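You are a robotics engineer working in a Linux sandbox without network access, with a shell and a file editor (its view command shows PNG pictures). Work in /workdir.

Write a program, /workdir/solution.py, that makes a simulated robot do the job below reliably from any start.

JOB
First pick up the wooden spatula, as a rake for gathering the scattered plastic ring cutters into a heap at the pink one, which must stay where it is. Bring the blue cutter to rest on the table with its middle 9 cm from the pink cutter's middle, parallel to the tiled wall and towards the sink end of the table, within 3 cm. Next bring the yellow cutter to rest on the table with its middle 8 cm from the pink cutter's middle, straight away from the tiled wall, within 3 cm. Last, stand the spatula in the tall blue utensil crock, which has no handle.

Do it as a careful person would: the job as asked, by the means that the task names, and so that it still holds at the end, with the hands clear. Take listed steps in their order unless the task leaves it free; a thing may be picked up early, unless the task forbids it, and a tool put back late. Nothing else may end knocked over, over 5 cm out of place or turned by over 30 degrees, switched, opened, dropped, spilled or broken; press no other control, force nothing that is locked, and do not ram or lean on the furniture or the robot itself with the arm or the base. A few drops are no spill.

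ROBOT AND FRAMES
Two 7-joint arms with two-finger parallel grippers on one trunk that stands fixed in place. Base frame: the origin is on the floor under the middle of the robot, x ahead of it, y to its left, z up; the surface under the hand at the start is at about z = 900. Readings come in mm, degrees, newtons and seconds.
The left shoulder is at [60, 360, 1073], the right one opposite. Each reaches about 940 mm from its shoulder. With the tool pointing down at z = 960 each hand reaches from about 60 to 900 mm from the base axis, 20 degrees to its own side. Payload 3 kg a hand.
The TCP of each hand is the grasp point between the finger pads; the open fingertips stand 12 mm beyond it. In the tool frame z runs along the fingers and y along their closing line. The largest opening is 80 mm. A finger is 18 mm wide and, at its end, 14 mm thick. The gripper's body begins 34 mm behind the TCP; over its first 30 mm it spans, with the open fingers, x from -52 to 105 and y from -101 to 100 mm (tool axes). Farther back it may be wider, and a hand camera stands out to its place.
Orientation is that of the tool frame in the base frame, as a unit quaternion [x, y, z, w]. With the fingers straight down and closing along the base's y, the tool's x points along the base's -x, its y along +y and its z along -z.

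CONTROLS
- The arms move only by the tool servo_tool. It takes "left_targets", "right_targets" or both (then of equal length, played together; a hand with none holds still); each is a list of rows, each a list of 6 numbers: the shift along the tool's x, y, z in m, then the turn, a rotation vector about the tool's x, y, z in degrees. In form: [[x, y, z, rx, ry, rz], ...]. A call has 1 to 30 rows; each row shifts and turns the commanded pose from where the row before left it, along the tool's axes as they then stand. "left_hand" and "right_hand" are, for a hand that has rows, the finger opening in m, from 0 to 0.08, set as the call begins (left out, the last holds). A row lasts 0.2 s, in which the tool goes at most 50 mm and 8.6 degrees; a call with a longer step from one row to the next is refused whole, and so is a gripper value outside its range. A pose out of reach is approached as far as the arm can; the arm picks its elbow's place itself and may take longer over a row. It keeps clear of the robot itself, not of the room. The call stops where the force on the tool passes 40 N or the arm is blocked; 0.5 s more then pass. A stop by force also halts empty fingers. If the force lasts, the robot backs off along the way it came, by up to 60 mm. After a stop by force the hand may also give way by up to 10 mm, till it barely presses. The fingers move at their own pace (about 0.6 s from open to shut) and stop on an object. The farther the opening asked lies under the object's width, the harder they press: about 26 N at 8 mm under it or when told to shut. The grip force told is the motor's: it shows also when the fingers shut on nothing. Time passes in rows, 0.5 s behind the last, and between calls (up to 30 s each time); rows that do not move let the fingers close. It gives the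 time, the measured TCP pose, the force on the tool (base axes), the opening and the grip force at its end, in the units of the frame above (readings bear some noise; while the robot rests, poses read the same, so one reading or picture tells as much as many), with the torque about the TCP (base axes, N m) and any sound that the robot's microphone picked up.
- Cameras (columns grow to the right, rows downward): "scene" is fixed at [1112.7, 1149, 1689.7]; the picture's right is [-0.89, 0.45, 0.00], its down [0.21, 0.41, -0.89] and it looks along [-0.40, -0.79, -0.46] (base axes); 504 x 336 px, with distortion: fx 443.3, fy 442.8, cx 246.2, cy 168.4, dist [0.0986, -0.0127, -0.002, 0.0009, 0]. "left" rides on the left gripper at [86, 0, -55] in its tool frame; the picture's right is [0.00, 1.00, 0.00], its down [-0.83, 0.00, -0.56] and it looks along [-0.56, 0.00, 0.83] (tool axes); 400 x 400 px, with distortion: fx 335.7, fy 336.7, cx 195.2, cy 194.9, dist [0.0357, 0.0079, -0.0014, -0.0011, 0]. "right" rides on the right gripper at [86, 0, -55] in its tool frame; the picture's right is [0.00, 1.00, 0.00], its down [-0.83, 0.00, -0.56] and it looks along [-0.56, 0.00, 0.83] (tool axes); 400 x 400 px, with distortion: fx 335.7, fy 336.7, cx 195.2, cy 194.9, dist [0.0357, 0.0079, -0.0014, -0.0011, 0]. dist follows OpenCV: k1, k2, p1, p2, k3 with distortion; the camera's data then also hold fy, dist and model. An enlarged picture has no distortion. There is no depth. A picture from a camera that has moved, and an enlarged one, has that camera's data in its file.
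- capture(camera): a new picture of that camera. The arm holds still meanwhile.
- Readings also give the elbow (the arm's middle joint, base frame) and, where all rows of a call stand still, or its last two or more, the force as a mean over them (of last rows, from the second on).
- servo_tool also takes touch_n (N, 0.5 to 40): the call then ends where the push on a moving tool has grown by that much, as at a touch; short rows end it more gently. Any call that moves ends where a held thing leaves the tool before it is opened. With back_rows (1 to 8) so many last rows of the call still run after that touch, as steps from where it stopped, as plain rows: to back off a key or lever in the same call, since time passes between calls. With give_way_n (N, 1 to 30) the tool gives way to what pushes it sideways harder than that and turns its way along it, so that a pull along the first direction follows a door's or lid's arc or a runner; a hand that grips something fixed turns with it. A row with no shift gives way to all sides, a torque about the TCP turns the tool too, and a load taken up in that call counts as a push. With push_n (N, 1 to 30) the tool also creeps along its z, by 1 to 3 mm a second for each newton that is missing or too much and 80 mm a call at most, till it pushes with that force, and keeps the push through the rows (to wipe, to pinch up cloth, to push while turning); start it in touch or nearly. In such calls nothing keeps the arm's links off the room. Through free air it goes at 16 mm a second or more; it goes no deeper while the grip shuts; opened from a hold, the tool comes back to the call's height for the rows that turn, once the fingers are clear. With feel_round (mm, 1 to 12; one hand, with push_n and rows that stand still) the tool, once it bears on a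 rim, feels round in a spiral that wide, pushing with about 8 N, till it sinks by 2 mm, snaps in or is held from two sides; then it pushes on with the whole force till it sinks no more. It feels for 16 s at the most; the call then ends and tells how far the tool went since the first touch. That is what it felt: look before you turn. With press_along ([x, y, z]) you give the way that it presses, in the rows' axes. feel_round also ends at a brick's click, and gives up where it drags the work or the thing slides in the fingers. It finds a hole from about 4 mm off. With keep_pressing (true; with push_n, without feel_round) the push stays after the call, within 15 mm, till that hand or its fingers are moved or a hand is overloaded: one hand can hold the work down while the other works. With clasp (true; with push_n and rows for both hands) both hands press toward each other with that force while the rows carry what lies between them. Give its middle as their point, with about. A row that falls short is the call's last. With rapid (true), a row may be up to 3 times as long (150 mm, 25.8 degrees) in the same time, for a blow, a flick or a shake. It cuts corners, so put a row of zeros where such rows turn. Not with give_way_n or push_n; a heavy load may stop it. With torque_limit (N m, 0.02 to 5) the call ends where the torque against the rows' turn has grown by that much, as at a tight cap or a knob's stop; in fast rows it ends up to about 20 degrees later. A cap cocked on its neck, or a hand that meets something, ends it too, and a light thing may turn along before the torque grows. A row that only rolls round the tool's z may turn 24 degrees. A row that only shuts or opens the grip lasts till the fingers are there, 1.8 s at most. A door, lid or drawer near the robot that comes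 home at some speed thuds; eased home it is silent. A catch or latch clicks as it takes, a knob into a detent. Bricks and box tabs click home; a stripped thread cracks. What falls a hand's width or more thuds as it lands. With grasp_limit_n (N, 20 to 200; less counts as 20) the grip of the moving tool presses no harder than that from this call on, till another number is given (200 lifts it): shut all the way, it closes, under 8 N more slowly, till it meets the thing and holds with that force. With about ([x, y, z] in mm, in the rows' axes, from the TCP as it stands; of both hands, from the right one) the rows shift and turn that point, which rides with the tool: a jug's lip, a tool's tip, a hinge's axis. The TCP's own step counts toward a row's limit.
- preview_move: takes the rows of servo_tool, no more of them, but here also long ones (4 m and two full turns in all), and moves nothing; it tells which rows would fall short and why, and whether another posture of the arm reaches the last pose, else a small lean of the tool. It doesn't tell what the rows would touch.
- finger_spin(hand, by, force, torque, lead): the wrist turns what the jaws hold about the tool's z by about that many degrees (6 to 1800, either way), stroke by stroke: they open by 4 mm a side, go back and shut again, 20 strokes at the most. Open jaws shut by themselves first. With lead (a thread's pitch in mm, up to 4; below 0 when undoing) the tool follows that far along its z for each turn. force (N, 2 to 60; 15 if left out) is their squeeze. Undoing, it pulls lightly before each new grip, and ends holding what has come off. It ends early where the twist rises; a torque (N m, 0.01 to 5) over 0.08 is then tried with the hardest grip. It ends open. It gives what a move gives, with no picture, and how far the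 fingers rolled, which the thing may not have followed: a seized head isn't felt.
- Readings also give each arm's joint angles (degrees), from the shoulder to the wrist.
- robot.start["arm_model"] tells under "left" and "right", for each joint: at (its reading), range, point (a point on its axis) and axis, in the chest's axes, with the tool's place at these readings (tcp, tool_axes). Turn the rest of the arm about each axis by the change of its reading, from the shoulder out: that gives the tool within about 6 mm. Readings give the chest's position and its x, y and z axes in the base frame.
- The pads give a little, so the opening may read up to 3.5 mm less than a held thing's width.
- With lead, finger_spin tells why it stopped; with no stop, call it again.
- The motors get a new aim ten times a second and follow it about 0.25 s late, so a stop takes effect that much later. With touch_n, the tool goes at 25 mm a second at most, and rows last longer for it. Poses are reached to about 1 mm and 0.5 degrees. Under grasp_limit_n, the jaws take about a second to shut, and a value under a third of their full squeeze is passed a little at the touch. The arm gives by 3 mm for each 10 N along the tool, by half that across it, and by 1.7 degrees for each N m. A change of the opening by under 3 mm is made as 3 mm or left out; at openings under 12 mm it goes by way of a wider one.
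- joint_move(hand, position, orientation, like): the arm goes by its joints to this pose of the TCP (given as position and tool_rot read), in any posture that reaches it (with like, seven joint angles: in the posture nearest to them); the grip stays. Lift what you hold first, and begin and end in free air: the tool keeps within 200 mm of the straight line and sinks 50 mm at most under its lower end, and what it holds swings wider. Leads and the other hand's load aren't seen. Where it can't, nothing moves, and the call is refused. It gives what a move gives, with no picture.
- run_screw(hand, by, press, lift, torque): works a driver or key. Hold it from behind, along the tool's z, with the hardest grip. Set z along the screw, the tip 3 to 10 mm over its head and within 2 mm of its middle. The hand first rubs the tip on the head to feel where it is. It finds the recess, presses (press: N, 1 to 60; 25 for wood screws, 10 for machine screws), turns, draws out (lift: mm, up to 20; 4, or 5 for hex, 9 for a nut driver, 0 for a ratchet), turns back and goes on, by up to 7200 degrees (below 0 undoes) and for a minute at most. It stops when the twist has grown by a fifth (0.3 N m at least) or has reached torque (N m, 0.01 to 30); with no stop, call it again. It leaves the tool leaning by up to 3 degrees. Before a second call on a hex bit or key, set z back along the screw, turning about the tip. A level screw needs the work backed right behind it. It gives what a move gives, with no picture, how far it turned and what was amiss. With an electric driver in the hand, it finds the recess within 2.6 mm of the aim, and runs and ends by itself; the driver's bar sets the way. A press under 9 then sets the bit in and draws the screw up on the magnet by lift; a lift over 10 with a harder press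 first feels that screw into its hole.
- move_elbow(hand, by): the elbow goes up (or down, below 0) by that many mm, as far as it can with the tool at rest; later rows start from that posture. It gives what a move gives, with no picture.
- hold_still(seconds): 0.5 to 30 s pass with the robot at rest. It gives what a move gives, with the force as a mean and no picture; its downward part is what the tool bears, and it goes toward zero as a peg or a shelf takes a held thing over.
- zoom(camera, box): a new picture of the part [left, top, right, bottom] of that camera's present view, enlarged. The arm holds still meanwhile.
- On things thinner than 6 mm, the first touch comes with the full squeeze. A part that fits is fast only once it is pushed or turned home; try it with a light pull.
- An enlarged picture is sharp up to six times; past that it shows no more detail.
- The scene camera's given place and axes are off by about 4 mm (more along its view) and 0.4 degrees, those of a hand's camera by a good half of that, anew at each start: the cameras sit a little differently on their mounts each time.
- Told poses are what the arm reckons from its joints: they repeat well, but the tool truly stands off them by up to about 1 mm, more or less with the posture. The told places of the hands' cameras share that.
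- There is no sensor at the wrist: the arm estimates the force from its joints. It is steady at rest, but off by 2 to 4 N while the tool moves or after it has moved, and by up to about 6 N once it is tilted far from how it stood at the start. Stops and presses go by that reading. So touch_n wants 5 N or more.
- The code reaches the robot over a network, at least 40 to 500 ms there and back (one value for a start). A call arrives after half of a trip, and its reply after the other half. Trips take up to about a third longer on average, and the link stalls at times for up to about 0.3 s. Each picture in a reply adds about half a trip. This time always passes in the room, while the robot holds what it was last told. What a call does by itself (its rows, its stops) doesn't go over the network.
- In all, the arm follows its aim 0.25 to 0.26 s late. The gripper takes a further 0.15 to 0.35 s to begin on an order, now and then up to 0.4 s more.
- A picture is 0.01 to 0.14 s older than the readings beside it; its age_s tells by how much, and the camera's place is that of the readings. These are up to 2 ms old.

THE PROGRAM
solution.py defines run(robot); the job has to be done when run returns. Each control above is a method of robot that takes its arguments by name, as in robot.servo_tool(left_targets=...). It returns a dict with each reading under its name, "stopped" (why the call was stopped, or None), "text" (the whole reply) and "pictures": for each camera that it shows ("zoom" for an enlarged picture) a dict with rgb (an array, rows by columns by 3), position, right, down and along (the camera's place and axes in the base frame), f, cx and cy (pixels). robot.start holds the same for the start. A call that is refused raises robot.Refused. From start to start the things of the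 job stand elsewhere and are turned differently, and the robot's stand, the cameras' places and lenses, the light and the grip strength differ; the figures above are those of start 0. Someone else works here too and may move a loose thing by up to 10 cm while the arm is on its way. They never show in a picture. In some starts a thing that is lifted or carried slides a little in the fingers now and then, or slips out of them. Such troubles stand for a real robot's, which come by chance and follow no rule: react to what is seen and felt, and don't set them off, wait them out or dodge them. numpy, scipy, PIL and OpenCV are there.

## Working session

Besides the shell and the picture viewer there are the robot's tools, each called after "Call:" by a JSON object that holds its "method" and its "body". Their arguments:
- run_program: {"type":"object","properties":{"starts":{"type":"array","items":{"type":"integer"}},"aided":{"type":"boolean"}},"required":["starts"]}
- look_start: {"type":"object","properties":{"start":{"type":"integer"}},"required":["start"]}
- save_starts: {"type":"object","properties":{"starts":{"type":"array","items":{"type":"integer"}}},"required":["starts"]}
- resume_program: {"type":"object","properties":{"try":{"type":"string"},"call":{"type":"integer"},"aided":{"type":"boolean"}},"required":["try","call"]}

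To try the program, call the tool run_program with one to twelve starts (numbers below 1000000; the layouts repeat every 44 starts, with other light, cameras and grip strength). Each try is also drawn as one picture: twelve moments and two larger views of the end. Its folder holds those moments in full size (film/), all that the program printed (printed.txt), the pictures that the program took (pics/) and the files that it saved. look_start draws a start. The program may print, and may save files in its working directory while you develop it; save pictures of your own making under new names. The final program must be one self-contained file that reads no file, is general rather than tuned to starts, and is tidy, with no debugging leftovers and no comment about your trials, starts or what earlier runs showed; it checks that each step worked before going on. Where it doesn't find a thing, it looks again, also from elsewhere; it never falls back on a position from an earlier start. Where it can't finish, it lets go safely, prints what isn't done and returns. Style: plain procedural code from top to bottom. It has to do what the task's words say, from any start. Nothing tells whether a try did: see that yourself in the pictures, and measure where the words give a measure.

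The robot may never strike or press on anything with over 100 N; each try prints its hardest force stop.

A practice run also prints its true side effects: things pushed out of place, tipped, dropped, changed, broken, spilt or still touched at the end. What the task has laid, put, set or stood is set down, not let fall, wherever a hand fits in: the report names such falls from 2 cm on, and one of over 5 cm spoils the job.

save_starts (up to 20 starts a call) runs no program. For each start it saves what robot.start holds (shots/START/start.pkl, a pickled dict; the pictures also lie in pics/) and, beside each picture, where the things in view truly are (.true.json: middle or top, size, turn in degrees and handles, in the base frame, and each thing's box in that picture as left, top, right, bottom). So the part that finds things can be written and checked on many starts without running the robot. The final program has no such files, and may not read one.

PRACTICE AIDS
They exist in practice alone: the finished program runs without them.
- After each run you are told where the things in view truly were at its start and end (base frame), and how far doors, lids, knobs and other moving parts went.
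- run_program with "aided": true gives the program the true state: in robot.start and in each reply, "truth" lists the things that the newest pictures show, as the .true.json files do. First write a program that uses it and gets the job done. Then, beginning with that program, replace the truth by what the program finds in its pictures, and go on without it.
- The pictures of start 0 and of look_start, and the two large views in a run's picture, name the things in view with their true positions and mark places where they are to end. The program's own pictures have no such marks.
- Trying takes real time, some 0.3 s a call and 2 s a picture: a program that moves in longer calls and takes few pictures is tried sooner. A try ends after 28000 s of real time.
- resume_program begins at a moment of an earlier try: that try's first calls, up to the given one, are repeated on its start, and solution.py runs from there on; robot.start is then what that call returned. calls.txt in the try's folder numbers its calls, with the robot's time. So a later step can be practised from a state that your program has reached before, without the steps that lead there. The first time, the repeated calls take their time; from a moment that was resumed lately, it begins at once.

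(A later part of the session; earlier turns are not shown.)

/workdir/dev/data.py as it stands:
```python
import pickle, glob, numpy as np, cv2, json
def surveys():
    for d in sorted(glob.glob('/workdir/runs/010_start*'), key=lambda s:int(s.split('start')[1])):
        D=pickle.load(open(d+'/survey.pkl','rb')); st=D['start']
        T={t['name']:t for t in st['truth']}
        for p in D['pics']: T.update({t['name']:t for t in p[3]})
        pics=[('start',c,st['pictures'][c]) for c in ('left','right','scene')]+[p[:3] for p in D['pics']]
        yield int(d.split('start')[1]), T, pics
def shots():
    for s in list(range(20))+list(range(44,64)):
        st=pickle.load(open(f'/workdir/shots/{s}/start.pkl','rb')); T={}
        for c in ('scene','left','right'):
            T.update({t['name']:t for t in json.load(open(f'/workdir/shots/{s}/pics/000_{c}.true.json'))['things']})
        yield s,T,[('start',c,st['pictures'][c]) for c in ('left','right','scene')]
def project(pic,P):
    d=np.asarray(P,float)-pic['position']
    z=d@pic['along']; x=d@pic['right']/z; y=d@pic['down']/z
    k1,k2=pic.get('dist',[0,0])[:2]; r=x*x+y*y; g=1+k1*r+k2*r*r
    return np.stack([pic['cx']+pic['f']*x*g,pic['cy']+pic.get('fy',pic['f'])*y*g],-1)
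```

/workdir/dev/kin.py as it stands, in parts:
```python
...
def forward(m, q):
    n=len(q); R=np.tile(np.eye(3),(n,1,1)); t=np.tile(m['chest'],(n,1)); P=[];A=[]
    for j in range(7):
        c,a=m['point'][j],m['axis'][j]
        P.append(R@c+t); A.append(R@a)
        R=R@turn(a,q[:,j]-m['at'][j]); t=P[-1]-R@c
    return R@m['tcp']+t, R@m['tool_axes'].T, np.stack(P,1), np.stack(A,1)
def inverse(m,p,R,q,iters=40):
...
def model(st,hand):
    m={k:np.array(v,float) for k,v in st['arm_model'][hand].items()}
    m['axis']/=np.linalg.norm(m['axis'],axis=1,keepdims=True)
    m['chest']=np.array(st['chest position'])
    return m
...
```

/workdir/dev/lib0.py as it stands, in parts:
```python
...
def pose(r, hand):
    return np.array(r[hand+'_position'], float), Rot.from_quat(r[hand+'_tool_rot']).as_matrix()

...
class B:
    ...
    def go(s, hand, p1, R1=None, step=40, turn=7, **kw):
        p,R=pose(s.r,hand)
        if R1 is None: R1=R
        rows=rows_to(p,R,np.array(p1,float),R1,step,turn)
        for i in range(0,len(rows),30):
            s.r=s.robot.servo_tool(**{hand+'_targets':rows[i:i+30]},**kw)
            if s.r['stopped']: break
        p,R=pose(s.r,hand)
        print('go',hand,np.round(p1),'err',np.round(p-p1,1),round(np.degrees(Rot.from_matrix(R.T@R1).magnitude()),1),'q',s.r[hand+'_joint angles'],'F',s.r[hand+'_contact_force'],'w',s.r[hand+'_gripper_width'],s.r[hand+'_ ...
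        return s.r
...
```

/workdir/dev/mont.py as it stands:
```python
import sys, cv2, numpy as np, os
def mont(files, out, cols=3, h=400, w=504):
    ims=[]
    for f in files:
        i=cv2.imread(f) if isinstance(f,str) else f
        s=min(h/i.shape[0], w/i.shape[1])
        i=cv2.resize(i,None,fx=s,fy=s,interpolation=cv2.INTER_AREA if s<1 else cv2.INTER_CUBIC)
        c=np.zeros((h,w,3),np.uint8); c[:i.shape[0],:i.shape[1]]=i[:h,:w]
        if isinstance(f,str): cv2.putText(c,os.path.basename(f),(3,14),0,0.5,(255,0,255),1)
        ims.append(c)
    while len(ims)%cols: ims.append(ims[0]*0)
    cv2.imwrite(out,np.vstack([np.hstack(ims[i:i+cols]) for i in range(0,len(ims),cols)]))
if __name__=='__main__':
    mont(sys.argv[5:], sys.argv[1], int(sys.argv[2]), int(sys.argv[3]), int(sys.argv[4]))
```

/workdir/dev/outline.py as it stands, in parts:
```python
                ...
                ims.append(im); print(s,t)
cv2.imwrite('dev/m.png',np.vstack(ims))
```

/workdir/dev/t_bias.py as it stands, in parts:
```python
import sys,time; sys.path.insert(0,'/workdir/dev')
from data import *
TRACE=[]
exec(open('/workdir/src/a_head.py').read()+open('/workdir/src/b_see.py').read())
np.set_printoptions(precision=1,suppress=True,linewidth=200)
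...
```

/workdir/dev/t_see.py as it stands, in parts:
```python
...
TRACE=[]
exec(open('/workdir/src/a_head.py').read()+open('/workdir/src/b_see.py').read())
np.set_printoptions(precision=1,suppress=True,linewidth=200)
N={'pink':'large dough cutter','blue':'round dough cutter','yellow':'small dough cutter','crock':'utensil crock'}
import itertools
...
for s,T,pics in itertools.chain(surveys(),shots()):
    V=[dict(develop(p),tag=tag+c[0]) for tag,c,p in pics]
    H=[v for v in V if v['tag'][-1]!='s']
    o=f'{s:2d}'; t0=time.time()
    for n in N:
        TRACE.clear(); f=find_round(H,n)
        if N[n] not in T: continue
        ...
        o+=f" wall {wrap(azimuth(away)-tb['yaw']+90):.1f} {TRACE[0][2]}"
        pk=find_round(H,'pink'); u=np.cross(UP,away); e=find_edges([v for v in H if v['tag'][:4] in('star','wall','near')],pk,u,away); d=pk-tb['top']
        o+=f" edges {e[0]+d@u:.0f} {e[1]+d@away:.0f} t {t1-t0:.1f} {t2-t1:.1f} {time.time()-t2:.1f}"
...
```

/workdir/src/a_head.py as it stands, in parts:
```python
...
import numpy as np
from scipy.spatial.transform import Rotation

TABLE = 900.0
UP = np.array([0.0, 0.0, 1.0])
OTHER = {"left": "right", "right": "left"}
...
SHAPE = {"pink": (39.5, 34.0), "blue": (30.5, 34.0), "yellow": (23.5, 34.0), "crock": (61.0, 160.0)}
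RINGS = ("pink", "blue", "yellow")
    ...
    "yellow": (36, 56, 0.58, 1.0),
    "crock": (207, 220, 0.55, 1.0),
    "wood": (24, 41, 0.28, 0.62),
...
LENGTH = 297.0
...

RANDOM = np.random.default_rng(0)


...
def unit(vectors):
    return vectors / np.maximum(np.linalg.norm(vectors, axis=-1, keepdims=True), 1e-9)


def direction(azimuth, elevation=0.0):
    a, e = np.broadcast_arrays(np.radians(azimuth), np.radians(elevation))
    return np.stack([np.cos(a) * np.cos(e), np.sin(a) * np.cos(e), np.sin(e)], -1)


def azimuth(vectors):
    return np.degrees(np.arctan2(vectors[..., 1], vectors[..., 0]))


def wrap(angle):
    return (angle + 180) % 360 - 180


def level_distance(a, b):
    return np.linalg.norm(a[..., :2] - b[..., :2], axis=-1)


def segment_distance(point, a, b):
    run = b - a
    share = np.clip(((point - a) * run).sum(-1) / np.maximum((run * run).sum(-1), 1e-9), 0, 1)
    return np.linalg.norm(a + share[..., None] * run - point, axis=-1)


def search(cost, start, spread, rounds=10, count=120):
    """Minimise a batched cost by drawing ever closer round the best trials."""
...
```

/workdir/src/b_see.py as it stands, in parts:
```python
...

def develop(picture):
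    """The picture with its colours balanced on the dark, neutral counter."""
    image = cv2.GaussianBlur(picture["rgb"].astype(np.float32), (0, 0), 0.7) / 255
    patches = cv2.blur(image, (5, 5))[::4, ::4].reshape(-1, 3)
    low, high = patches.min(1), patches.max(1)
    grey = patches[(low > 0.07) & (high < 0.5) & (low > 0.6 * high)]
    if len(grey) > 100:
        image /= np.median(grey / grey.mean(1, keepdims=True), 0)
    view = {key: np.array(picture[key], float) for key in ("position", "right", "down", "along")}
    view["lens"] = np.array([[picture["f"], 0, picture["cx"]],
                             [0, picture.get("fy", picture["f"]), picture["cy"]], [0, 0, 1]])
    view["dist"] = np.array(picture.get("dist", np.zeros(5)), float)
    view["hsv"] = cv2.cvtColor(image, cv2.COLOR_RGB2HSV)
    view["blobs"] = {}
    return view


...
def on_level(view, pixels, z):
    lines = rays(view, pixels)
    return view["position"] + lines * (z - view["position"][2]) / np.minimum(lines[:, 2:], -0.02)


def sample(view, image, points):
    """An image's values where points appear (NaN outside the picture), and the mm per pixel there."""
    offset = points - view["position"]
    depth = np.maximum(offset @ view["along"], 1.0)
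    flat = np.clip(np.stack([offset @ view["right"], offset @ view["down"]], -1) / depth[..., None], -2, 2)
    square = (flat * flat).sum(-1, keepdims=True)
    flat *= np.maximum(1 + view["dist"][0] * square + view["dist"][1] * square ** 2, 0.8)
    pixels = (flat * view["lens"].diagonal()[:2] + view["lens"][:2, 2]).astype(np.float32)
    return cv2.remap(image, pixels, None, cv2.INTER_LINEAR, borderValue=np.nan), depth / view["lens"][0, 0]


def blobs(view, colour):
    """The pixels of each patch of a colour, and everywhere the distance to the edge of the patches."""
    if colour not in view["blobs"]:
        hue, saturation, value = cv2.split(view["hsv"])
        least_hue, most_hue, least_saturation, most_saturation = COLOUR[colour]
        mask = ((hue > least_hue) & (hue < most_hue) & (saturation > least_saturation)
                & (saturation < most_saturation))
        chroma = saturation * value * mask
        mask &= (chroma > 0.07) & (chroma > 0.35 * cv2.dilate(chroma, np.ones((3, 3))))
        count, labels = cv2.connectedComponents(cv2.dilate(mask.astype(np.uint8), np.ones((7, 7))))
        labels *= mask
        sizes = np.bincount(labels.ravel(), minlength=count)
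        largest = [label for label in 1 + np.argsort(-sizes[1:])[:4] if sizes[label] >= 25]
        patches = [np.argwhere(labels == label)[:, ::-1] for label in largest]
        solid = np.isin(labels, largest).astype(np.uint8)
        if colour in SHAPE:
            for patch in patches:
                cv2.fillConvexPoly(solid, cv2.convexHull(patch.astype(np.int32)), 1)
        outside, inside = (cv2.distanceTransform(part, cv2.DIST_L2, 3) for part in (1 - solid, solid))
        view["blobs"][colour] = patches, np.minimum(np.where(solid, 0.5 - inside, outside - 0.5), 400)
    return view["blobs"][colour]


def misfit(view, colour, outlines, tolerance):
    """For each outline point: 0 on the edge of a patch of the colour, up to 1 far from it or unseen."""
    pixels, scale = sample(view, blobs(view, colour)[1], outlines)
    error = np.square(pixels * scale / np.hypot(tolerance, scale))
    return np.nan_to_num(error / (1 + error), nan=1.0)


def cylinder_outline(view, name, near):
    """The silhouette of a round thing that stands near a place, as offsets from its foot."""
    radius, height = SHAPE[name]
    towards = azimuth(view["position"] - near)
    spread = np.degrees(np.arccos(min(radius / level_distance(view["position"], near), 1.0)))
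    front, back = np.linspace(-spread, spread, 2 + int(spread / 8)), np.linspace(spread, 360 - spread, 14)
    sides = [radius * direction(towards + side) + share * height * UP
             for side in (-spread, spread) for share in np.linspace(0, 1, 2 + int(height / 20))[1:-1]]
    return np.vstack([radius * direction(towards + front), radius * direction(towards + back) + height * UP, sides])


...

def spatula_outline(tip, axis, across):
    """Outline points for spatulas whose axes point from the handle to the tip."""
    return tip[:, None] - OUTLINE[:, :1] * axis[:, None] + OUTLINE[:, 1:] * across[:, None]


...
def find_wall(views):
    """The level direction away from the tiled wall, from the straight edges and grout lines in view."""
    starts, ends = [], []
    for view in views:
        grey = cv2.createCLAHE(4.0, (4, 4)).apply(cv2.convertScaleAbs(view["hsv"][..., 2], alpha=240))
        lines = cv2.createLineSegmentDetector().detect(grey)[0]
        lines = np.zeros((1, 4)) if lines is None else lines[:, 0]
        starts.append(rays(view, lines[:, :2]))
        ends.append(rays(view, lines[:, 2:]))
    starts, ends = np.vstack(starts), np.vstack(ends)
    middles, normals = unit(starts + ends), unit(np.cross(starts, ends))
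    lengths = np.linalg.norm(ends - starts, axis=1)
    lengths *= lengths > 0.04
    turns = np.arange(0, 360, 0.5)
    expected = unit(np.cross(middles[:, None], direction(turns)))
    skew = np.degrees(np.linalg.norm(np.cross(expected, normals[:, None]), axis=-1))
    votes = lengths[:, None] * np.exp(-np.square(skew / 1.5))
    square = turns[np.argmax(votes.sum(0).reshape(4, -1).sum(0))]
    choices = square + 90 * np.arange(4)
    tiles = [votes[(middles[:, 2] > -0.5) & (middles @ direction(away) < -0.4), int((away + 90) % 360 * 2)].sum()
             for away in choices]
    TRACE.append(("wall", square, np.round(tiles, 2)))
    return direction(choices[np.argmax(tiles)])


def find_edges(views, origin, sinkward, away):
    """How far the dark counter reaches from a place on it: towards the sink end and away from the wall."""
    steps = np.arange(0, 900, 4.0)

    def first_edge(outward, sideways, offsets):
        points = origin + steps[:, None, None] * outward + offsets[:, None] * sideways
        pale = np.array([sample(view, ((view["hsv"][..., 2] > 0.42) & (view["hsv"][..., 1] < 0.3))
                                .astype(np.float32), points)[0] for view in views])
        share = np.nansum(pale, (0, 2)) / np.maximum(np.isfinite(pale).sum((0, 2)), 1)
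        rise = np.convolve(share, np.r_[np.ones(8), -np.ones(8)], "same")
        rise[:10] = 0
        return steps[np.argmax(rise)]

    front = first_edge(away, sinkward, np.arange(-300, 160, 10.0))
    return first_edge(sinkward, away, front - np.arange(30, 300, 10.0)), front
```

```bash
cd /workdir; python3 - <<'EOF'
import re
a=open('src/a_head.py').read()
a=a.replace('''from scipy.spatial.transform import Rotation
''','''from scipy.optimize import least_squares
from scipy.spatial.transform import Rotation
''')
a=a.replace('''RANDOM = np.random.default_rng(0)
''','''# Balls (x, y, z, radius) that wrap the hand in its own frame, and (station, side, radius) for the spatula.
HAND_BALLS = np.array([(0, side * 27, 0, 11) for side in (1, -1)] + [(0, side * 32, -22, 14) for side in (1, -1)]
                      + [(0, y, -58, 24) for y in range(-78, 79, 26)] + [(0, y, -76, 33) for y in (-68, -23, 23, 68)]
                      + [(-33, 0, -66, 26), (86, 0, -62, 30), (45, 0, -90, 25),
                         (0, 0, -135, 48), (0, 0, -190, 55), (0, 0, -250, 52)], float)
SPATULA_BALLS = np.array([(station, side, 4) for station in (3, 24, 45) for side in (-24, 0, 24)]
                         + [(station, 0, 10) for station in range(70, 297, 28)], float)
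ARM_RADII = np.array([75.0, 80.0, 75.0, 85.0, 75.0])
CAMERA = np.array([86.0, 0.0, -55.0])
CAMERA_PITCH = 34.0
PADS = 10.0

# Kitchen things stand along the wall, under cupboards: the arms keep to the front strip of the counter.
FREE_DEPTH = 530.0
CLUTTER_TOP, CUPBOARD_BOTTOM = TABLE + 300, TABLE + 500

RANDOM = np.random.default_rng(0)
''')
open('src/a_head.py','w').write(a)

b=open('src/b_see.py').read()
old=b[b.index('def sample(view'):b.index('def blobs(view')]
new='''def project(view, points):
    """The pixels at which points appear, and the mm per pixel there."""
    offset = points - view["position"]
    depth = np.maximum(offset @ view["along"], 1.0)
    flat = np.clip(np.stack([offset @ view["right"], offset @ view["down"]], -1) / depth[..., None], -2, 2)
    square = (flat * flat).sum(-1, keepdims=True)
    flat *= np.maximum(1 + view["dist"][0] * square + view["dist"][1] * square ** 2, 0.8)
    return flat * view["lens"].diagonal()[:2] + view["lens"][:2, 2], depth / view["lens"][0, 0]


def sample(view, image, points):
    """An image's values at a table of points (NaN outside the picture), and the mm per pixel there."""
    pixels, scale = project(view, points)
    return cv2.remap(image.astype(np.float32), pixels.astype(np.float32), None, cv2.INTER_LINEAR,
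                     borderValue=np.nan), scale


'''
b=b.replace(old,new)
b=b.replace('''def develop(picture):''','''def develop(picture, camera, shift=(0, 0)):''')
b=b.replace('''    view["lens"] = np.array([[picture["f"], 0, picture["cx"]],
                             [0, picture.get("fy", picture["f"]), picture["cy"]], [0, 0, 1]])
''','''    view["camera"] = camera
    view["lens"] = np.array([[picture["f"], 0, picture["cx"] + shift[0]],
                             [0, picture.get("fy", picture["f"]), picture["cy"] + shift[1]], [0, 0, 1]])
''')
b=b.replace('''        if colour in SHAPE:
            for patch''','''        if colour in RINGS:
            for patch''')
old=b[b.index('def cylinder_outline'):b.index('def spatula_outline')]
new='''def round_outline(view, name, near):
    """The outline of the coloured part of a round thing that stands near a place, from its foot."""
    radius, height = SHAPE[name]
    towards = azimuth(view["position"] - near)
    spread = np.degrees(np.arccos(min(radius / level_distance(view["position"], near), 1.0)))
    front, back = np.linspace(-spread, spread, 2 + int(spread / 8)), np.linspace(spread, 360 - spread, 14)
    sides = [radius * direction(towards + side) + share * height * UP
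             for side in (-spread, spread) for share in np.linspace(0, 1, 2 + int(height / 20))[1:-1]]
    if name == "crock":
        foot, rim = radius * direction(towards + front) + 4 * UP, radius * direction(towards + front) - 3 * UP
    else:
        foot, rim = radius * direction(towards + front), (radius - 1.5) * direction(towards + back)
    return np.vstack([foot, rim + height * UP, sides])


def find_round(views, name, counter=None):
    """The foot of a cutter or of the crock from the view that shows it best, or None."""
    radius, height = SHAPE[name]
    best, best_merit = None, 0.0
    for view in views:
        for patch in blobs(view, name)[0]:
            spots = on_level(view, patch[::1 + len(patch) // 200], TABLE + height / 2)
            foot = spots.mean(0) - height / 2 * UP
            scale = project(view, foot)[1]
            if (not radius < np.ptp(spots, axis=0).max() < 4 * (radius + height) or np.hypot(*foot[:2]) > 1400
                    or len(patch) * scale ** 2 < 0.4 * radius * height
                    or counter is not None and counter_margin(counter, foot) < -90):
                continue

            def cost(trials):
                return misfit(view, name, outline + np.pad(trials, ((0, 0), (0, 1)))[:, None], tolerance).mean(1)

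            for tolerance, spread, rounds in ((radius / 5, radius / 2, 6), (3.0, 3.0, 4)):
                outline = round_outline(view, name, foot) + TABLE * UP
                foot[:2] = search(cost, foot[:2], [spread] * 2, rounds, count=70)
            match = 1 - cost(foot[None, :2])[0]
            TRACE.append((name, foot, match, view))
            if (match - 0.52) / scale > best_merit:
                best, best_merit = foot, (match - 0.52) / scale
    return best


def camera_shifts(views, counter):
    """The pixel shift of each hand's camera that makes its sightings of the round things agree."""
    names, hands = list(SHAPE), list(OTHER)
    sightings = [(view, index, find_round([view], name, counter)) for view in views for index, name in enumerate(names)]
    sightings = [sighting for sighting in sightings if sighting[2] is not None]
    guess = np.zeros((2 + len(names), 2))
    for _, index, foot in sightings:
        guess[2 + index] = foot[:2]

    def errors(values):
        values = values.reshape(-1, 2)
        gaps = [project(view, np.r_[values[2 + index], TABLE])[0] - project(view, foot)[0]
                + values[hands.index(view["camera"])] for view, index, foot in sightings]
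        return np.vstack([*gaps, 0.25 * values[:2]]).ravel()

    return dict(zip(hands, least_squares(errors, guess.ravel(), loss="soft_l1").x.reshape(-1, 2)))


'''
b=b.replace(old,new)
b=b.replace('''    starts, ends = np.vstack(starts), np.vstack(ends)
    middles, normals = unit(starts + ends), unit(np.cross(starts, ends))
    lengths = np.linalg.norm(ends - starts, axis=1)
    lengths *= lengths > 0.04
''','''    starts, ends = np.vstack(starts), np.vstack(ends)
    lengths = np.linalg.norm(ends - starts, axis=1)
    starts, ends, lengths = starts[lengths > 0.04], ends[lengths > 0.04], lengths[lengths > 0.04]
    middles, normals = unit(starts + ends), unit(np.cross(starts, ends))
''')
old=b[b.index('def find_edges'):]
new='''def find_counter(views, origin, away):
    """The counter's axes, and how far its dark top reaches from a place on it to the end and to the front."""
    sinkward = np.cross(UP, away)
    steps = np.arange(0, 900, 4.0)

    def edge(outward, sideways, offsets):
        points = origin + steps[:, None, None] * outward + offsets[:, None] * sideways
        pale = np.array([sample(view, (view["hsv"][..., 2] > 0.42) & (view["hsv"][..., 1] < 0.3), points)[0]
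                         for view in views])
        share = np.nansum(pale, (0, 2)) / np.maximum(np.isfinite(pale).sum((0, 2)), 1)
        rise = np.convolve(share, np.r_[np.ones(8), -np.ones(8)] / 8, "same")
        rise[:10] = 0
        TRACE.append(("edge", rise.max()))
        return steps[np.argmax(rise)] if rise.max() > 0.35 else None

    front = edge(away, sinkward, np.arange(-300, 160, 10.0))
    end = None if front is None else edge(sinkward, away, front - np.arange(30, 300, 10.0))
    return None if end is None else {"origin": origin, "sinkward": sinkward, "away": away, "end": end, "front": front}


def counter_depth(counter, points):
    return counter["front"] - (points - counter["origin"]) @ counter["away"]


def counter_margin(counter, points):
    """How far points lie inside the free strip of the counter."""
    depth = counter_depth(counter, points)
    to_end = counter["end"] - (points - counter["origin"]) @ counter["sinkward"]
    return np.minimum(np.minimum(depth, FREE_DEPTH - depth), to_end)

'''
b=b.replace(old,new)
open('src/b_see.py','w').write(b)
t=open('dev/t_see.py').read()
t=t.replace("develop(p)","develop(p,c)")
t=t.replace("o=f'{s:2d}'; t0","""o=f'{s:2d}'; C=None
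    if len(V)>3:
        tb=T['table right end']; u=direction(tb['yaw']); C=dict(origin=np.array(tb['top']),sinkward=u,away=np.cross(u,UP),end=300,front=585)
        sh=camera_shifts(H,C); o+=f" {sh['left']} {sh['right']}"
        for v in H: v['lens'][:2,2]+=sh[v['camera']]
    t0""").replace("find_round(H,n)","find_round(H,n,C)")
t=t.replace("""e=find_edges([v for v in H if v['tag'][:4] in('star','wall','near')],pk,u,away); d=pk-tb['top']""","""TRACE.clear(); e=find_counter([v for v in H if v['tag'][:3] in('sta','wal','nea','top')],pk,away); d=pk-tb['top']; o+=str(np.round([x[1]*10 for x in TRACE])); e=(e['end'],e['front']) if e else (0,0)""")
open('dev/t_see.py','w').write(t)
EOF
python3 dev/t_see.py
```

```text
 0 [0. 0.] [-1.5 -3.3] pink 3 blue 2 yellow 1 crock -- spat 5 [-0.7 -1. ] -2.5 -0.0 wall 0.0 [0.7 9.9 2.9 0. ][7. 7.] edges 293 587 t 0.2 0.4 0.9
 5 [1.8 3.6] [-0.3 -3.5] pink 2 blue 2 yellow 3 crock -- spat 4 [-1.2 -1. ] 0.0 -0.3 wall 0.0 [ 0.   1.7 15.3  1.1][ 7. 10.] edges 287 584 t 0.1 0.4 0.5
 7 [ 0.1 -1.9] [-1.8 -2.9] pink 2 blue 1 yellow 2 crock -- spat 5 [ 0.2 -2.3] 0.4 0.0 wall -0.5 [ 1.3 15.6  0.7  0. ][0.] edges -116 261 t 0.1 0.4 0.5
 8 [-0.3 -1.4] [-2.1 -0.7] pink 4 blue 5 yellow 1 crock 1 spat 4 [-2.9 -1.4] -0.5 0.5 wall 0.0 [0.  9.1 4.4 0.6][7. 6.] edges 296 583 t 0.2 0.4 0.4
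13 [0.1 0.4] [ 0.7 -1.6] pink 2 blue 1 yellow 3 crock 5 spat 6 [1.5 1. ] 0.2 -0.0 wall 0.0 [0.7 8.4 2.7 0. ][8. 8.] edges 292 583 t 0.1 0.4 0.5
15 [-2.4  0.3] [-1.4 -2.3] blue 2 yellow 3 crock -- spat 4 [3.3 0.3] 0.3 0.0 wall 0.0 [ 0.7 12.8  2.9  0. ][8. 7.] edges 293 585 t 0.2 0.3 0.4
16 [3.  0.3] [-1.4 -2.7] blue 3 yellow 0 crock -- spat 4 [-1.9 -2.6] -0.4 -0.2 wall 0.0 [0.6 7.1 2.8 0.5][8. 7.] edges 299 586 t 0.2 0.3 0.5
17 [0. 0.] [ 0.  -0.6] pink 2 blue 3 yellow 3 crock -- spat 3 [-0.5 -1.8] -0.4 0.3 wall 0.0 [ 0.1  2.2 14.6  0.8][9. 9.] edges 288 580 t 0.1 0.3 0.5
18 [3.1 0.9] [ 1.1 -2.9] pink 3 blue 2 yellow 2 crock 4 spat 4 [-2.  -3.6] -0.0 -0.5 wall 0.0 [ 0.7 14.2  2.5  0. ][8. 7.] edges 295 582 t 0.2 0.3 0.5
46 [-1.4 -0.8] [-1.9 -1.3] pink 2 blue 3 yellow 2 crock 4 spat 4 [-1.4 -2.3] 0.3 -0.0 wall 0.0 [ 0.5 11.2  2.8  0. ][8. 8.] edges 293 584 t 0.2 0.3 0.4
pink 77 match pct [26.6 64.  79.  94. ] err [ 3.  6. 10.] false [(0.47, 556, 17, 'topl'), (0.45, 362, 7, 'startl'), (0.45, 362, 7, 'startl'), (0.44, 344, 51, 'startl'), (0.33, 477, 61, 'startl'), (0.26, 248, 7, 'topr')]
blue 90 match pct [40.5 59.2 76.  93.1] err [3. 6. 9.] false [(0.13, 55, 56, 'startr')]
yellow 76 match pct [65.5 84.  90.  94. ] err [2. 5. 8.] false [(0.66, 664, 49, 'startl'), (0.6, 842, 61, 'startl'), (0.6, 825, 49, 'startl'), (0.58, 840, 17, 'startl'), (0.58, 669, 5, 'startl'), (0.53, 750, 51, 'startl')]
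crock 69 match pct [33.  46.  52.  64.2] err [4. 6. 9.] false [(0.41, 20, 16, 'sider'), (0.41, 18, 15, 'sider'), (0.37, 19, 0, 'sider'), (0.26, 72, 15, 'startl'), (0.26, 22, 3, 'startl'), (0.17, 68, 16, 'topl')]
spat 103 match pct [31. 58. 73. 90.] err [ 7. 13. 18.] false [(0.83, 26, 11, 'startl'), (0.74, 24, 0, 'topr'), (0.47, 27, 56, 'startr'), (0.3, 180, 15, 'startr'), (0.3, 179, 15, 'startr'), (0.29, 354, 11, 'startr')]
```

```bash
cd /workdir; cat > dev/t_crock.py <<'EOF'
import sys,time; sys.path.insert(0,'/workdir/dev')
from data import *
from mont import mont
TRACE=[]
exec(open('/workdir/src/a_head.py').read()+open('/workdir/src/b_see.py').read())
ims=[]
for s,T,pics in surveys():
    for tag,c,p in pics:
        if tag not in('wall','near','start','side') or c=='scene': continue
        v=develop(p,c); TRACE.clear(); find_round([v],'crock')
        for _,f,m,_ in TRACE:
            if np.linalg.norm(f[:2]-T['utensil crock']['centre'][:2])>30: continue
            px,sc=project(v,round_outline(v,'crock',f)+f); cx=px.mean(0); h=120/sc.mean()
            if not(40<cx[0]<360 and 40<cx[1]<340): continue
            k=150/h; M=np.array([[k,0,150-k*cx[0]],[0,k,150-k*cx[1]]])
            im=cv2.warpAffine(p['rgb'][...,::-1].copy(),M,(300,300)); d=cv2.warpAffine(blobs(v,'crock')[1].astype(np.float32),M,(300,300),borderValue=9)
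            im[abs(d)<0.2]=(0,255,255)
            for q in px@M[:,:2].T+M[:,2]: cv2.circle(im,tuple(np.int32(q)),2,(0,0,255),-1)
            cv2.putText(im,f'{s} {tag} {m:.2f}',(3,14),0,.5,(255,0,255)); ims.append(im)
mont(ims[:15],'dev/m.png',5,300,300)
EOF
python3 dev/t_crock.py
```

```text
(no output)
```

View /workdir/dev/m.png

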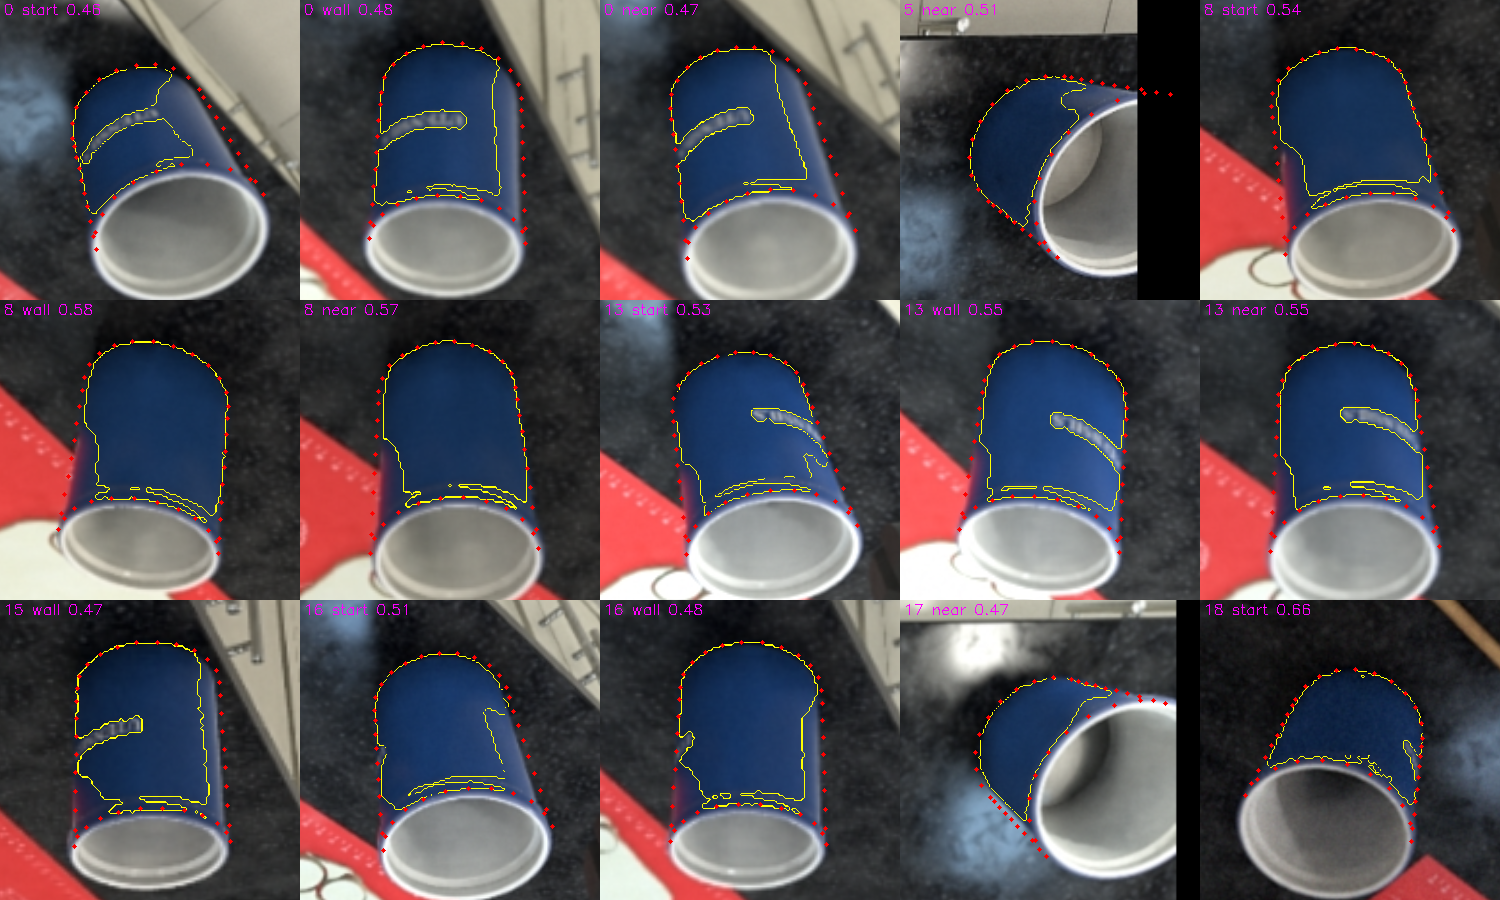

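```bash
cd /workdir; sed -i 's/"crock": (207, 220, 0.55, 1.0)/"crock": (207, 255, 0.37, 1.0)/' src/a_head.py
sed -i 's/((radius \/ 5, radius \/ 2, 6), (3.0, 3.0, 4))/((radius \/ 5, radius \/ 2, 6), (2 + radius \/ 25, 3.0, 4))/' src/b_see.py
python3 dev/t_see.py | tail -5
cat > src/c_move.py <<'EOF'

# ---------------------------------------------------------------- arms

def tool_frames(poses):
    heading, pitch = poses[..., 3], poses[..., 4]
    return np.stack([-direction(heading, pitch), direction(heading + 90), direction(heading, pitch - 90)], -1)


def hand_pose(job, hand):
    frame = Rotation.from_quat(job["reading"][hand + "_tool_rot"]).as_matrix()
    heading = azimuth(frame[:, 1]) - 90
    pitch = np.degrees(np.arctan2(frame[:, 2] @ direction(heading), -frame[2, 2]))
    return np.r_[job["reading"][hand + "_position"], heading, pitch]


def held(poses, grips):
    """Tip, axis and cross direction of the spatula in a hand."""
    heading, pitch = poses[..., 3], poses[..., 4]
    reach, slant, roll = grips[..., :1], grips[..., 1], np.radians(grips[..., 2:])
    axis = direction(heading, pitch - 90 - slant)
    across = np.cos(roll) * direction(heading + 90) + np.sin(roll) * direction(heading, pitch - slant)
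    return poses[..., :3] + PADS * direction(heading, pitch - 90) + reach * axis, axis, across


def tip_shift(poses, grip):
    """What to add to a hand's poses to have them name the place of the spatula's tip, if it holds one."""
    shift = np.zeros_like(poses)
    if grip is not None:
        shift[..., :3] = held(poses, grip)[0] - poses[..., :3]
    return shift


def arm_chain(job, hand, joints):
    """Tool position, tool frame, joint points and joint axes for rows of joint angles."""
    arm = job["arms"][hand]
    turn, shift = np.tile(np.eye(3), (len(joints), 1, 1)), np.array(job["reading"]["chest position"])
    points, axes = [], []
    for point, axis, angle in zip(arm["point"], arm["axis"], np.radians(joints - arm["at"]).T):
        points.append(turn @ point + shift)
        axes.append(turn @ axis)
        turn = turn @ Rotation.from_rotvec(np.outer(angle, axis)).as_matrix()
        shift = points[-1] - turn @ point
    return turn @ arm["tcp"] + shift, turn @ arm["tool_axes"].T, np.stack(points, 1), np.stack(axes, 1)


def track(job, hand, joints, paths):
    """Follow paths of poses by least joint motion: the joint angles, the joint points and the worst miss."""
    joints = np.tile(joints, (len(paths), 1)).astype(float)
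    angles, chains, worst = [], [], np.zeros(len(paths))
    for poses in paths.transpose(1, 0, 2):
        frames = tool_frames(poses)
        for _ in range(4):
            position, frame, points, axes = arm_chain(job, hand, joints)
            turn = Rotation.from_matrix(frames @ frame.transpose(0, 2, 1)).as_rotvec()
            error = np.hstack([(poses[:, :3] - position) / 300, turn])
            effect = np.concatenate([np.cross(axes, position[:, None] - points) / 300, axes], 2)
            step = effect @ np.linalg.solve(effect.transpose(0, 2, 1) @ effect + 2e-3 * np.eye(6), error[..., None])
            joints = np.clip(joints + np.clip(np.degrees(step[..., 0]), -25, 25), *job["arms"][hand]["range"].T)
        worst = np.maximum(worst, 300 * np.linalg.norm(error, axis=1))
        angles.append(joints)
        chains.append(points)
    return np.stack(angles, 1), np.stack(chains, 1), worst


def strain(job, hand, joints):
    """0 for an easy posture; 1 or more near a joint's stop, with the arm stretched or the wrist straight."""
    low, high = job["arms"][hand]["range"].T
    room = np.minimum(joints - low, high - joints).min(-1)
    return np.maximum.reduce([(28 - room) / 22, (55 - joints[..., 3]) / 25, (35 - joints[..., 5]) / 30,
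                              np.zeros_like(room)])


def tool_balls(poses, grip):
    centres = poses[..., None, :3] + HAND_BALLS[:, :3] @ tool_frames(poses).swapaxes(-1, -2)
    if grip is None:
        return centres, HAND_BALLS[:, 3]
    tip, axis, across = (part[..., None, :] for part in held(poses, grip))
    wood = tip - SPATULA_BALLS[:, :1] * axis + SPATULA_BALLS[:, 1:2] * across
    return np.concatenate([centres, wood], -2), np.r_[HAND_BALLS[:, 3], SPATULA_BALLS[:, 2]]


def arm_balls(points):
    shoulder, elbow, wrist = points[..., 1, :], points[..., 3, :], points[..., 4, :]
    return np.stack([(shoulder + 2 * elbow) / 3, elbow, (2 * elbow + wrist) / 3, (elbow + 2 * wrist) / 3, wrist], -2)


def body_balls(job, hand, poses, joints, grip):
    centres, radii = tool_balls(poses, grip)
    return np.concatenate([arm_balls(arm_chain(job, hand, joints)[2]), centres], -2), np.r_[ARM_RADII, radii]


def resting_balls(job, hand):
    joints = np.array([job["reading"][hand + "_joint angles"]])
    return body_balls(job, hand, hand_pose(job, hand)[None], joints, job["grip"] if job["holder"] == hand else None)


def clearance(job, centres, radii, skip=None):
    """The least gap between balls and the things on the counter or along the wall."""
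    gap = np.full(centres.shape[:-1], 500.0)
    height = centres[..., 2]
    if job["counter"] is not None:
        gap = np.maximum(FREE_DEPTH - counter_depth(job["counter"], centres),
                         np.minimum(height - CLUTTER_TOP, CUPBOARD_BOTTOM - height))
    for name, foot in job["things"].items():
        if name != skip:
            beside, above = level_distance(centres, foot) - SHAPE[name][0], height - TABLE - SHAPE[name][1]
            gap = np.minimum(gap, np.where((beside > 0) & (above > 0), np.hypot(beside, above),
                                           np.maximum(beside, above)))
    return (gap - radii).min(-1)


def ball_gap(centres, radii, other_centres, other_radii):
    """The least gap between each set of balls and all balls of the other arm."""
    others = other_centres.reshape(-1, 3)
    square = (centres ** 2).sum(-1)[..., None] + (others ** 2).sum(-1) - 2 * centres @ others.T
    return (np.sqrt(np.maximum(square, 0)) - radii[:, None] - np.resize(other_radii, len(others))).min((-2, -1))


def fall_risk(job, poses, grip):
    """0 where a spatula that left the fingers would lie on the counter, clear of the pink cutter; else up to 1."""
    tip, axis, _ = held(poses, grip)
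    back = -unit(axis * (1, 1, 0)) * np.clip(np.hypot(axis[..., :1], axis[..., 1:2]) / 0.25, 0, 1)
    scatter = 50 + 0.3 * (tip[..., 2] - TABLE) + 110 * (1 - np.linalg.norm(back, axis=-1))
    off = np.clip(0.5 - counter_margin(job["counter"], tip + 120 * back) / (2 * scatter), 0, 1)
    near_pink = segment_distance(job["things"]["pink"][:2], tip[..., :2], (tip + LENGTH * back)[..., :2])
    return np.maximum(off, 0.3 * np.clip((80 - near_pink) / 40, 0, 1))


def routes_to(job, hand, start, joints, stops, levels):
    """For each level and each row of stops, the waypoints: up to the level, across, then the stops."""
    arm = job["arms"][hand]
    sense = -np.sign(arm["axis"][6] @ arm["tool_axes"][2])
    shoulder = arm["point"][1]
    swing = wrap(azimuth(stops[:, 0, :3] - shoulder) - azimuth(start[:3] - shoulder))
    centred = start[3] + swing + sense * (arm["range"][6].mean() - joints[6])
    stops = np.tile(stops, (len(levels), 1, 1))
    centred, levels = np.tile(centred, len(levels)), np.repeat(levels, len(centred))
    stops[..., 3] += (centred + wrap(stops[:, 0, 3] - centred) - stops[:, 0, 3])[:, None]
    routes = np.concatenate([np.tile(start, (len(stops), 2, 1)), stops[:, :1], stops], 1)
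    routes[:, 1:3, 2] = np.maximum(routes[:, 1:3, 2], levels[:, None])
    return routes


def leg_times(routes):
    legs = np.diff(routes, axis=-2)
    return np.maximum(np.linalg.norm(legs[..., :3], axis=-1) / 200, np.linalg.norm(legs[..., 3:], axis=-1) / 38)


def fill_in(routes, counts):
    return np.concatenate([np.linspace(routes[:, leg], routes[:, leg + 1], count + 1, axis=1)[:, 1:]
                           for leg, count in enumerate(counts)], 1)


def plan(job, hand, stops, costs, levels, grip=None, touching=None, others=None):
    """The cheapest route through one row of stops that the arm can follow clear of everything, or None.

    Costs are in seconds.  With a grip, the stops name the spatula's tip.  The last leg may touch the
    thing named by touching.  others are the balls of the other arm, where it has to be avoided.
    """
    pose, joints = hand_pose(job, hand), np.array(job["reading"][hand + "_joint angles"])
    routes = routes_to(job, hand, pose + tip_shift(pose, grip), joints, stops, levels)
    times = leg_times(routes)
    costs = np.tile(costs, len(levels)) + times.sum(1)
    counts = np.clip(np.ceil(times.max(0) / 0.4), 1, 10).astype(int)
    paths = fill_in(routes, 2 * counts)
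    paths -= tip_shift(paths, grip)

    centres, radii = tool_balls(paths, grip)
    last, first = 2 * counts[-1], 2 * counts[0]
    gaps = np.hstack([clearance(job, centres[:, :-last], radii), clearance(job, centres[:, -last:], radii, touching)])
    gaps[:, :first] += max(0.0, 6 - clearance(job, *tool_balls(pose, grip)))
    costs += np.where(gaps.min(1) < 4, np.inf, np.maximum(14 - gaps[:, first:].min(1), 0) / 2)
    if grip is not None:
        spent = np.repeat(times / (2 * counts), 2 * counts, axis=1)
        spent[:, -last:] += 4 / last
        costs += 5 * (fall_risk(job, paths, grip) * spent).sum(1)

    order = np.argsort(costs)[:np.isfinite(costs).sum()]
    for batch in (order[begin:begin + 50] for begin in range(0, min(len(order), 400), 50)):
        angles, chains, miss = track(job, hand, joints, paths[batch, 1::2])
        arm = arm_balls(chains)
        gap = np.minimum(clearance(job, arm, ARM_RADII), (arm[..., 2] - ARM_RADII - TABLE).min(-1)).min(1)
        if others is not None:
            apart = np.minimum(ball_gap(arm, ARM_RADII, *others), ball_gap(centres[batch, 1::2], radii, *others))
            gap = np.minimum(gap, apart[:, counts[:3].sum() - 1:].min(1) - 20)
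            gap = np.minimum(gap, apart.min(1) + max(0.0, 15 - apart[:, 0].max()))
        strains = strain(job, hand, angles)
        allowed = max(1.0, strain(job, hand, joints) + 0.1)
        fine = (miss < 4) & (gap > 10) & (strains.max(1) < allowed) & (strains[:, -1] < 1)
        if fine.any():
            totals = np.where(fine, costs[batch] + 4 * strains[:, counts[:2].sum() - 1:].max(1), np.inf)
            best = np.argmin(totals)
            marks = np.cumsum(counts) - 1
            return {"route": routes[batch[best], 1:], "choice": batch[best] % len(stops), "cost": totals[best],
                    "balls": body_balls(job, hand, paths[batch[best], 1::2], angles[best], grip), "marks": marks}
    return None


def follow(job, hand, route, grip=None, step=44.0, **options):
    """Take the hand through waypoints (of the spatula's tip, with a grip); true if it got to the last."""
    pose = hand_pose(job, hand)
    route = np.vstack([pose + tip_shift(pose, grip), route])
    route[:, 3] = np.unwrap(route[:2, 3], period=360)[1] + np.r_[wrap(route[0, 3] - route[1, 3]),
                                                                 route[1:, 3] - route[1, 3]]
    dense = fill_in(route[None], [20] * (len(route) - 1))[0]
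    dense = np.vstack([pose, dense - tip_shift(dense, grip)])
    dense[0, 3] = route[0, 3]
    moves = np.diff(dense, axis=0)
    effort = np.maximum(np.linalg.norm(moves[:, :3], axis=1) / step, np.linalg.norm(moves[:, 3:], axis=1) / 7.6)
    poses = []
    for leg, shares in enumerate(effort.reshape(-1, 20)):
        if shares.sum() > 0.02 or not poses and leg == len(route) - 2:
            spent = np.r_[0, np.cumsum(shares)]
            marks = np.linspace(0, spent[-1], 2 + int(spent[-1]))[1:]
            poses += list(np.transpose([np.interp(marks, spent, part) for part in dense[20 * leg:20 * leg + 21].T]))
    poses = np.array(poses)
    frames = np.vstack([Rotation.from_quat([job["reading"][hand + "_tool_rot"]]).as_matrix(), tool_frames(poses)])
    shifts = np.einsum("nij,ni->nj", frames[:-1], np.diff(np.vstack([pose[:3], poses[:, :3]]), axis=0))
    turns = Rotation.from_matrix(frames[:-1].transpose(0, 2, 1) @ frames[1:]).as_rotvec(degrees=True)
    rows = np.hstack([shifts / 1000, turns]).tolist()
    for begin in range(0, len(rows), 30):
        job["reading"] = job["robot"].servo_tool(**{hand + "_targets": rows[begin:begin + 30]}, **options)
        if job["reading"]["stopped"]:
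            return False
    miss = hand_pose(job, hand) - poses[-1]
    return np.linalg.norm(miss[:3]) < 8 and np.abs(wrap(miss[3:])).max() < 4


def set_fingers(job, hand, opening):
    job["reading"] = job["robot"].servo_tool(**{hand + "_targets": [[0.0] * 6] * 3, hand + "_hand": opening / 1000})


def holds_something(job, hand):
    return 5 < job["reading"][hand + "_gripper_width"] < 25 and job["reading"][hand + "_grip_force"] > 5

EOF
```

```text
pink 76 match pct [27.8 66.5 83.  95.5] err [3.  5.5 9. ] false [(0.49, 554, 17, 'topl'), (0.49, 362, 7, 'startl'), (0.49, 361, 7, 'startl'), (0.46, 344, 51, 'startl'), (0.35, 478, 61, 'startl'), (0.28, 248, 7, 'topr')]
blue 90 match pct [40.5 60.  78.  94.1] err [3. 6. 9.] false [(0.15, 55, 56, 'startr')]
yellow 76 match pct [65.5 83.7 90.  94. ] err [3. 5. 8.] false [(0.66, 664, 49, 'startl'), (0.6, 842, 61, 'startl'), (0.59, 825, 49, 'startl'), (0.58, 840, 17, 'startl'), (0.58, 670, 5, 'startl'), (0.53, 750, 51, 'startl')]
crock 75 match pct [37.  63.  72.  85.6] err [ 4.  6. 11.] false [(0.29, 737, 61, 'startl'), (0.28, 913, 7, 'wallr'), (0.27, 925, 7, 'topr'), (0.26, 735, 17, 'startl'), (0.26, 734, 17, 'startl'), (0.25, 777, 17, 'wallr')]
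spat 98 match pct [31.9 60.2 74.5 90. ] err [ 7. 13. 18.] false [(0.83, 26, 11, 'startl'), (0.81, 39, 13, 'topr'), (0.73, 20, 0, 'topr'), (0.63, 21, 7, 'nearl'), (0.55, 283, 56, 'startr'), (0.42, 20, 18, 'nearr')]
```

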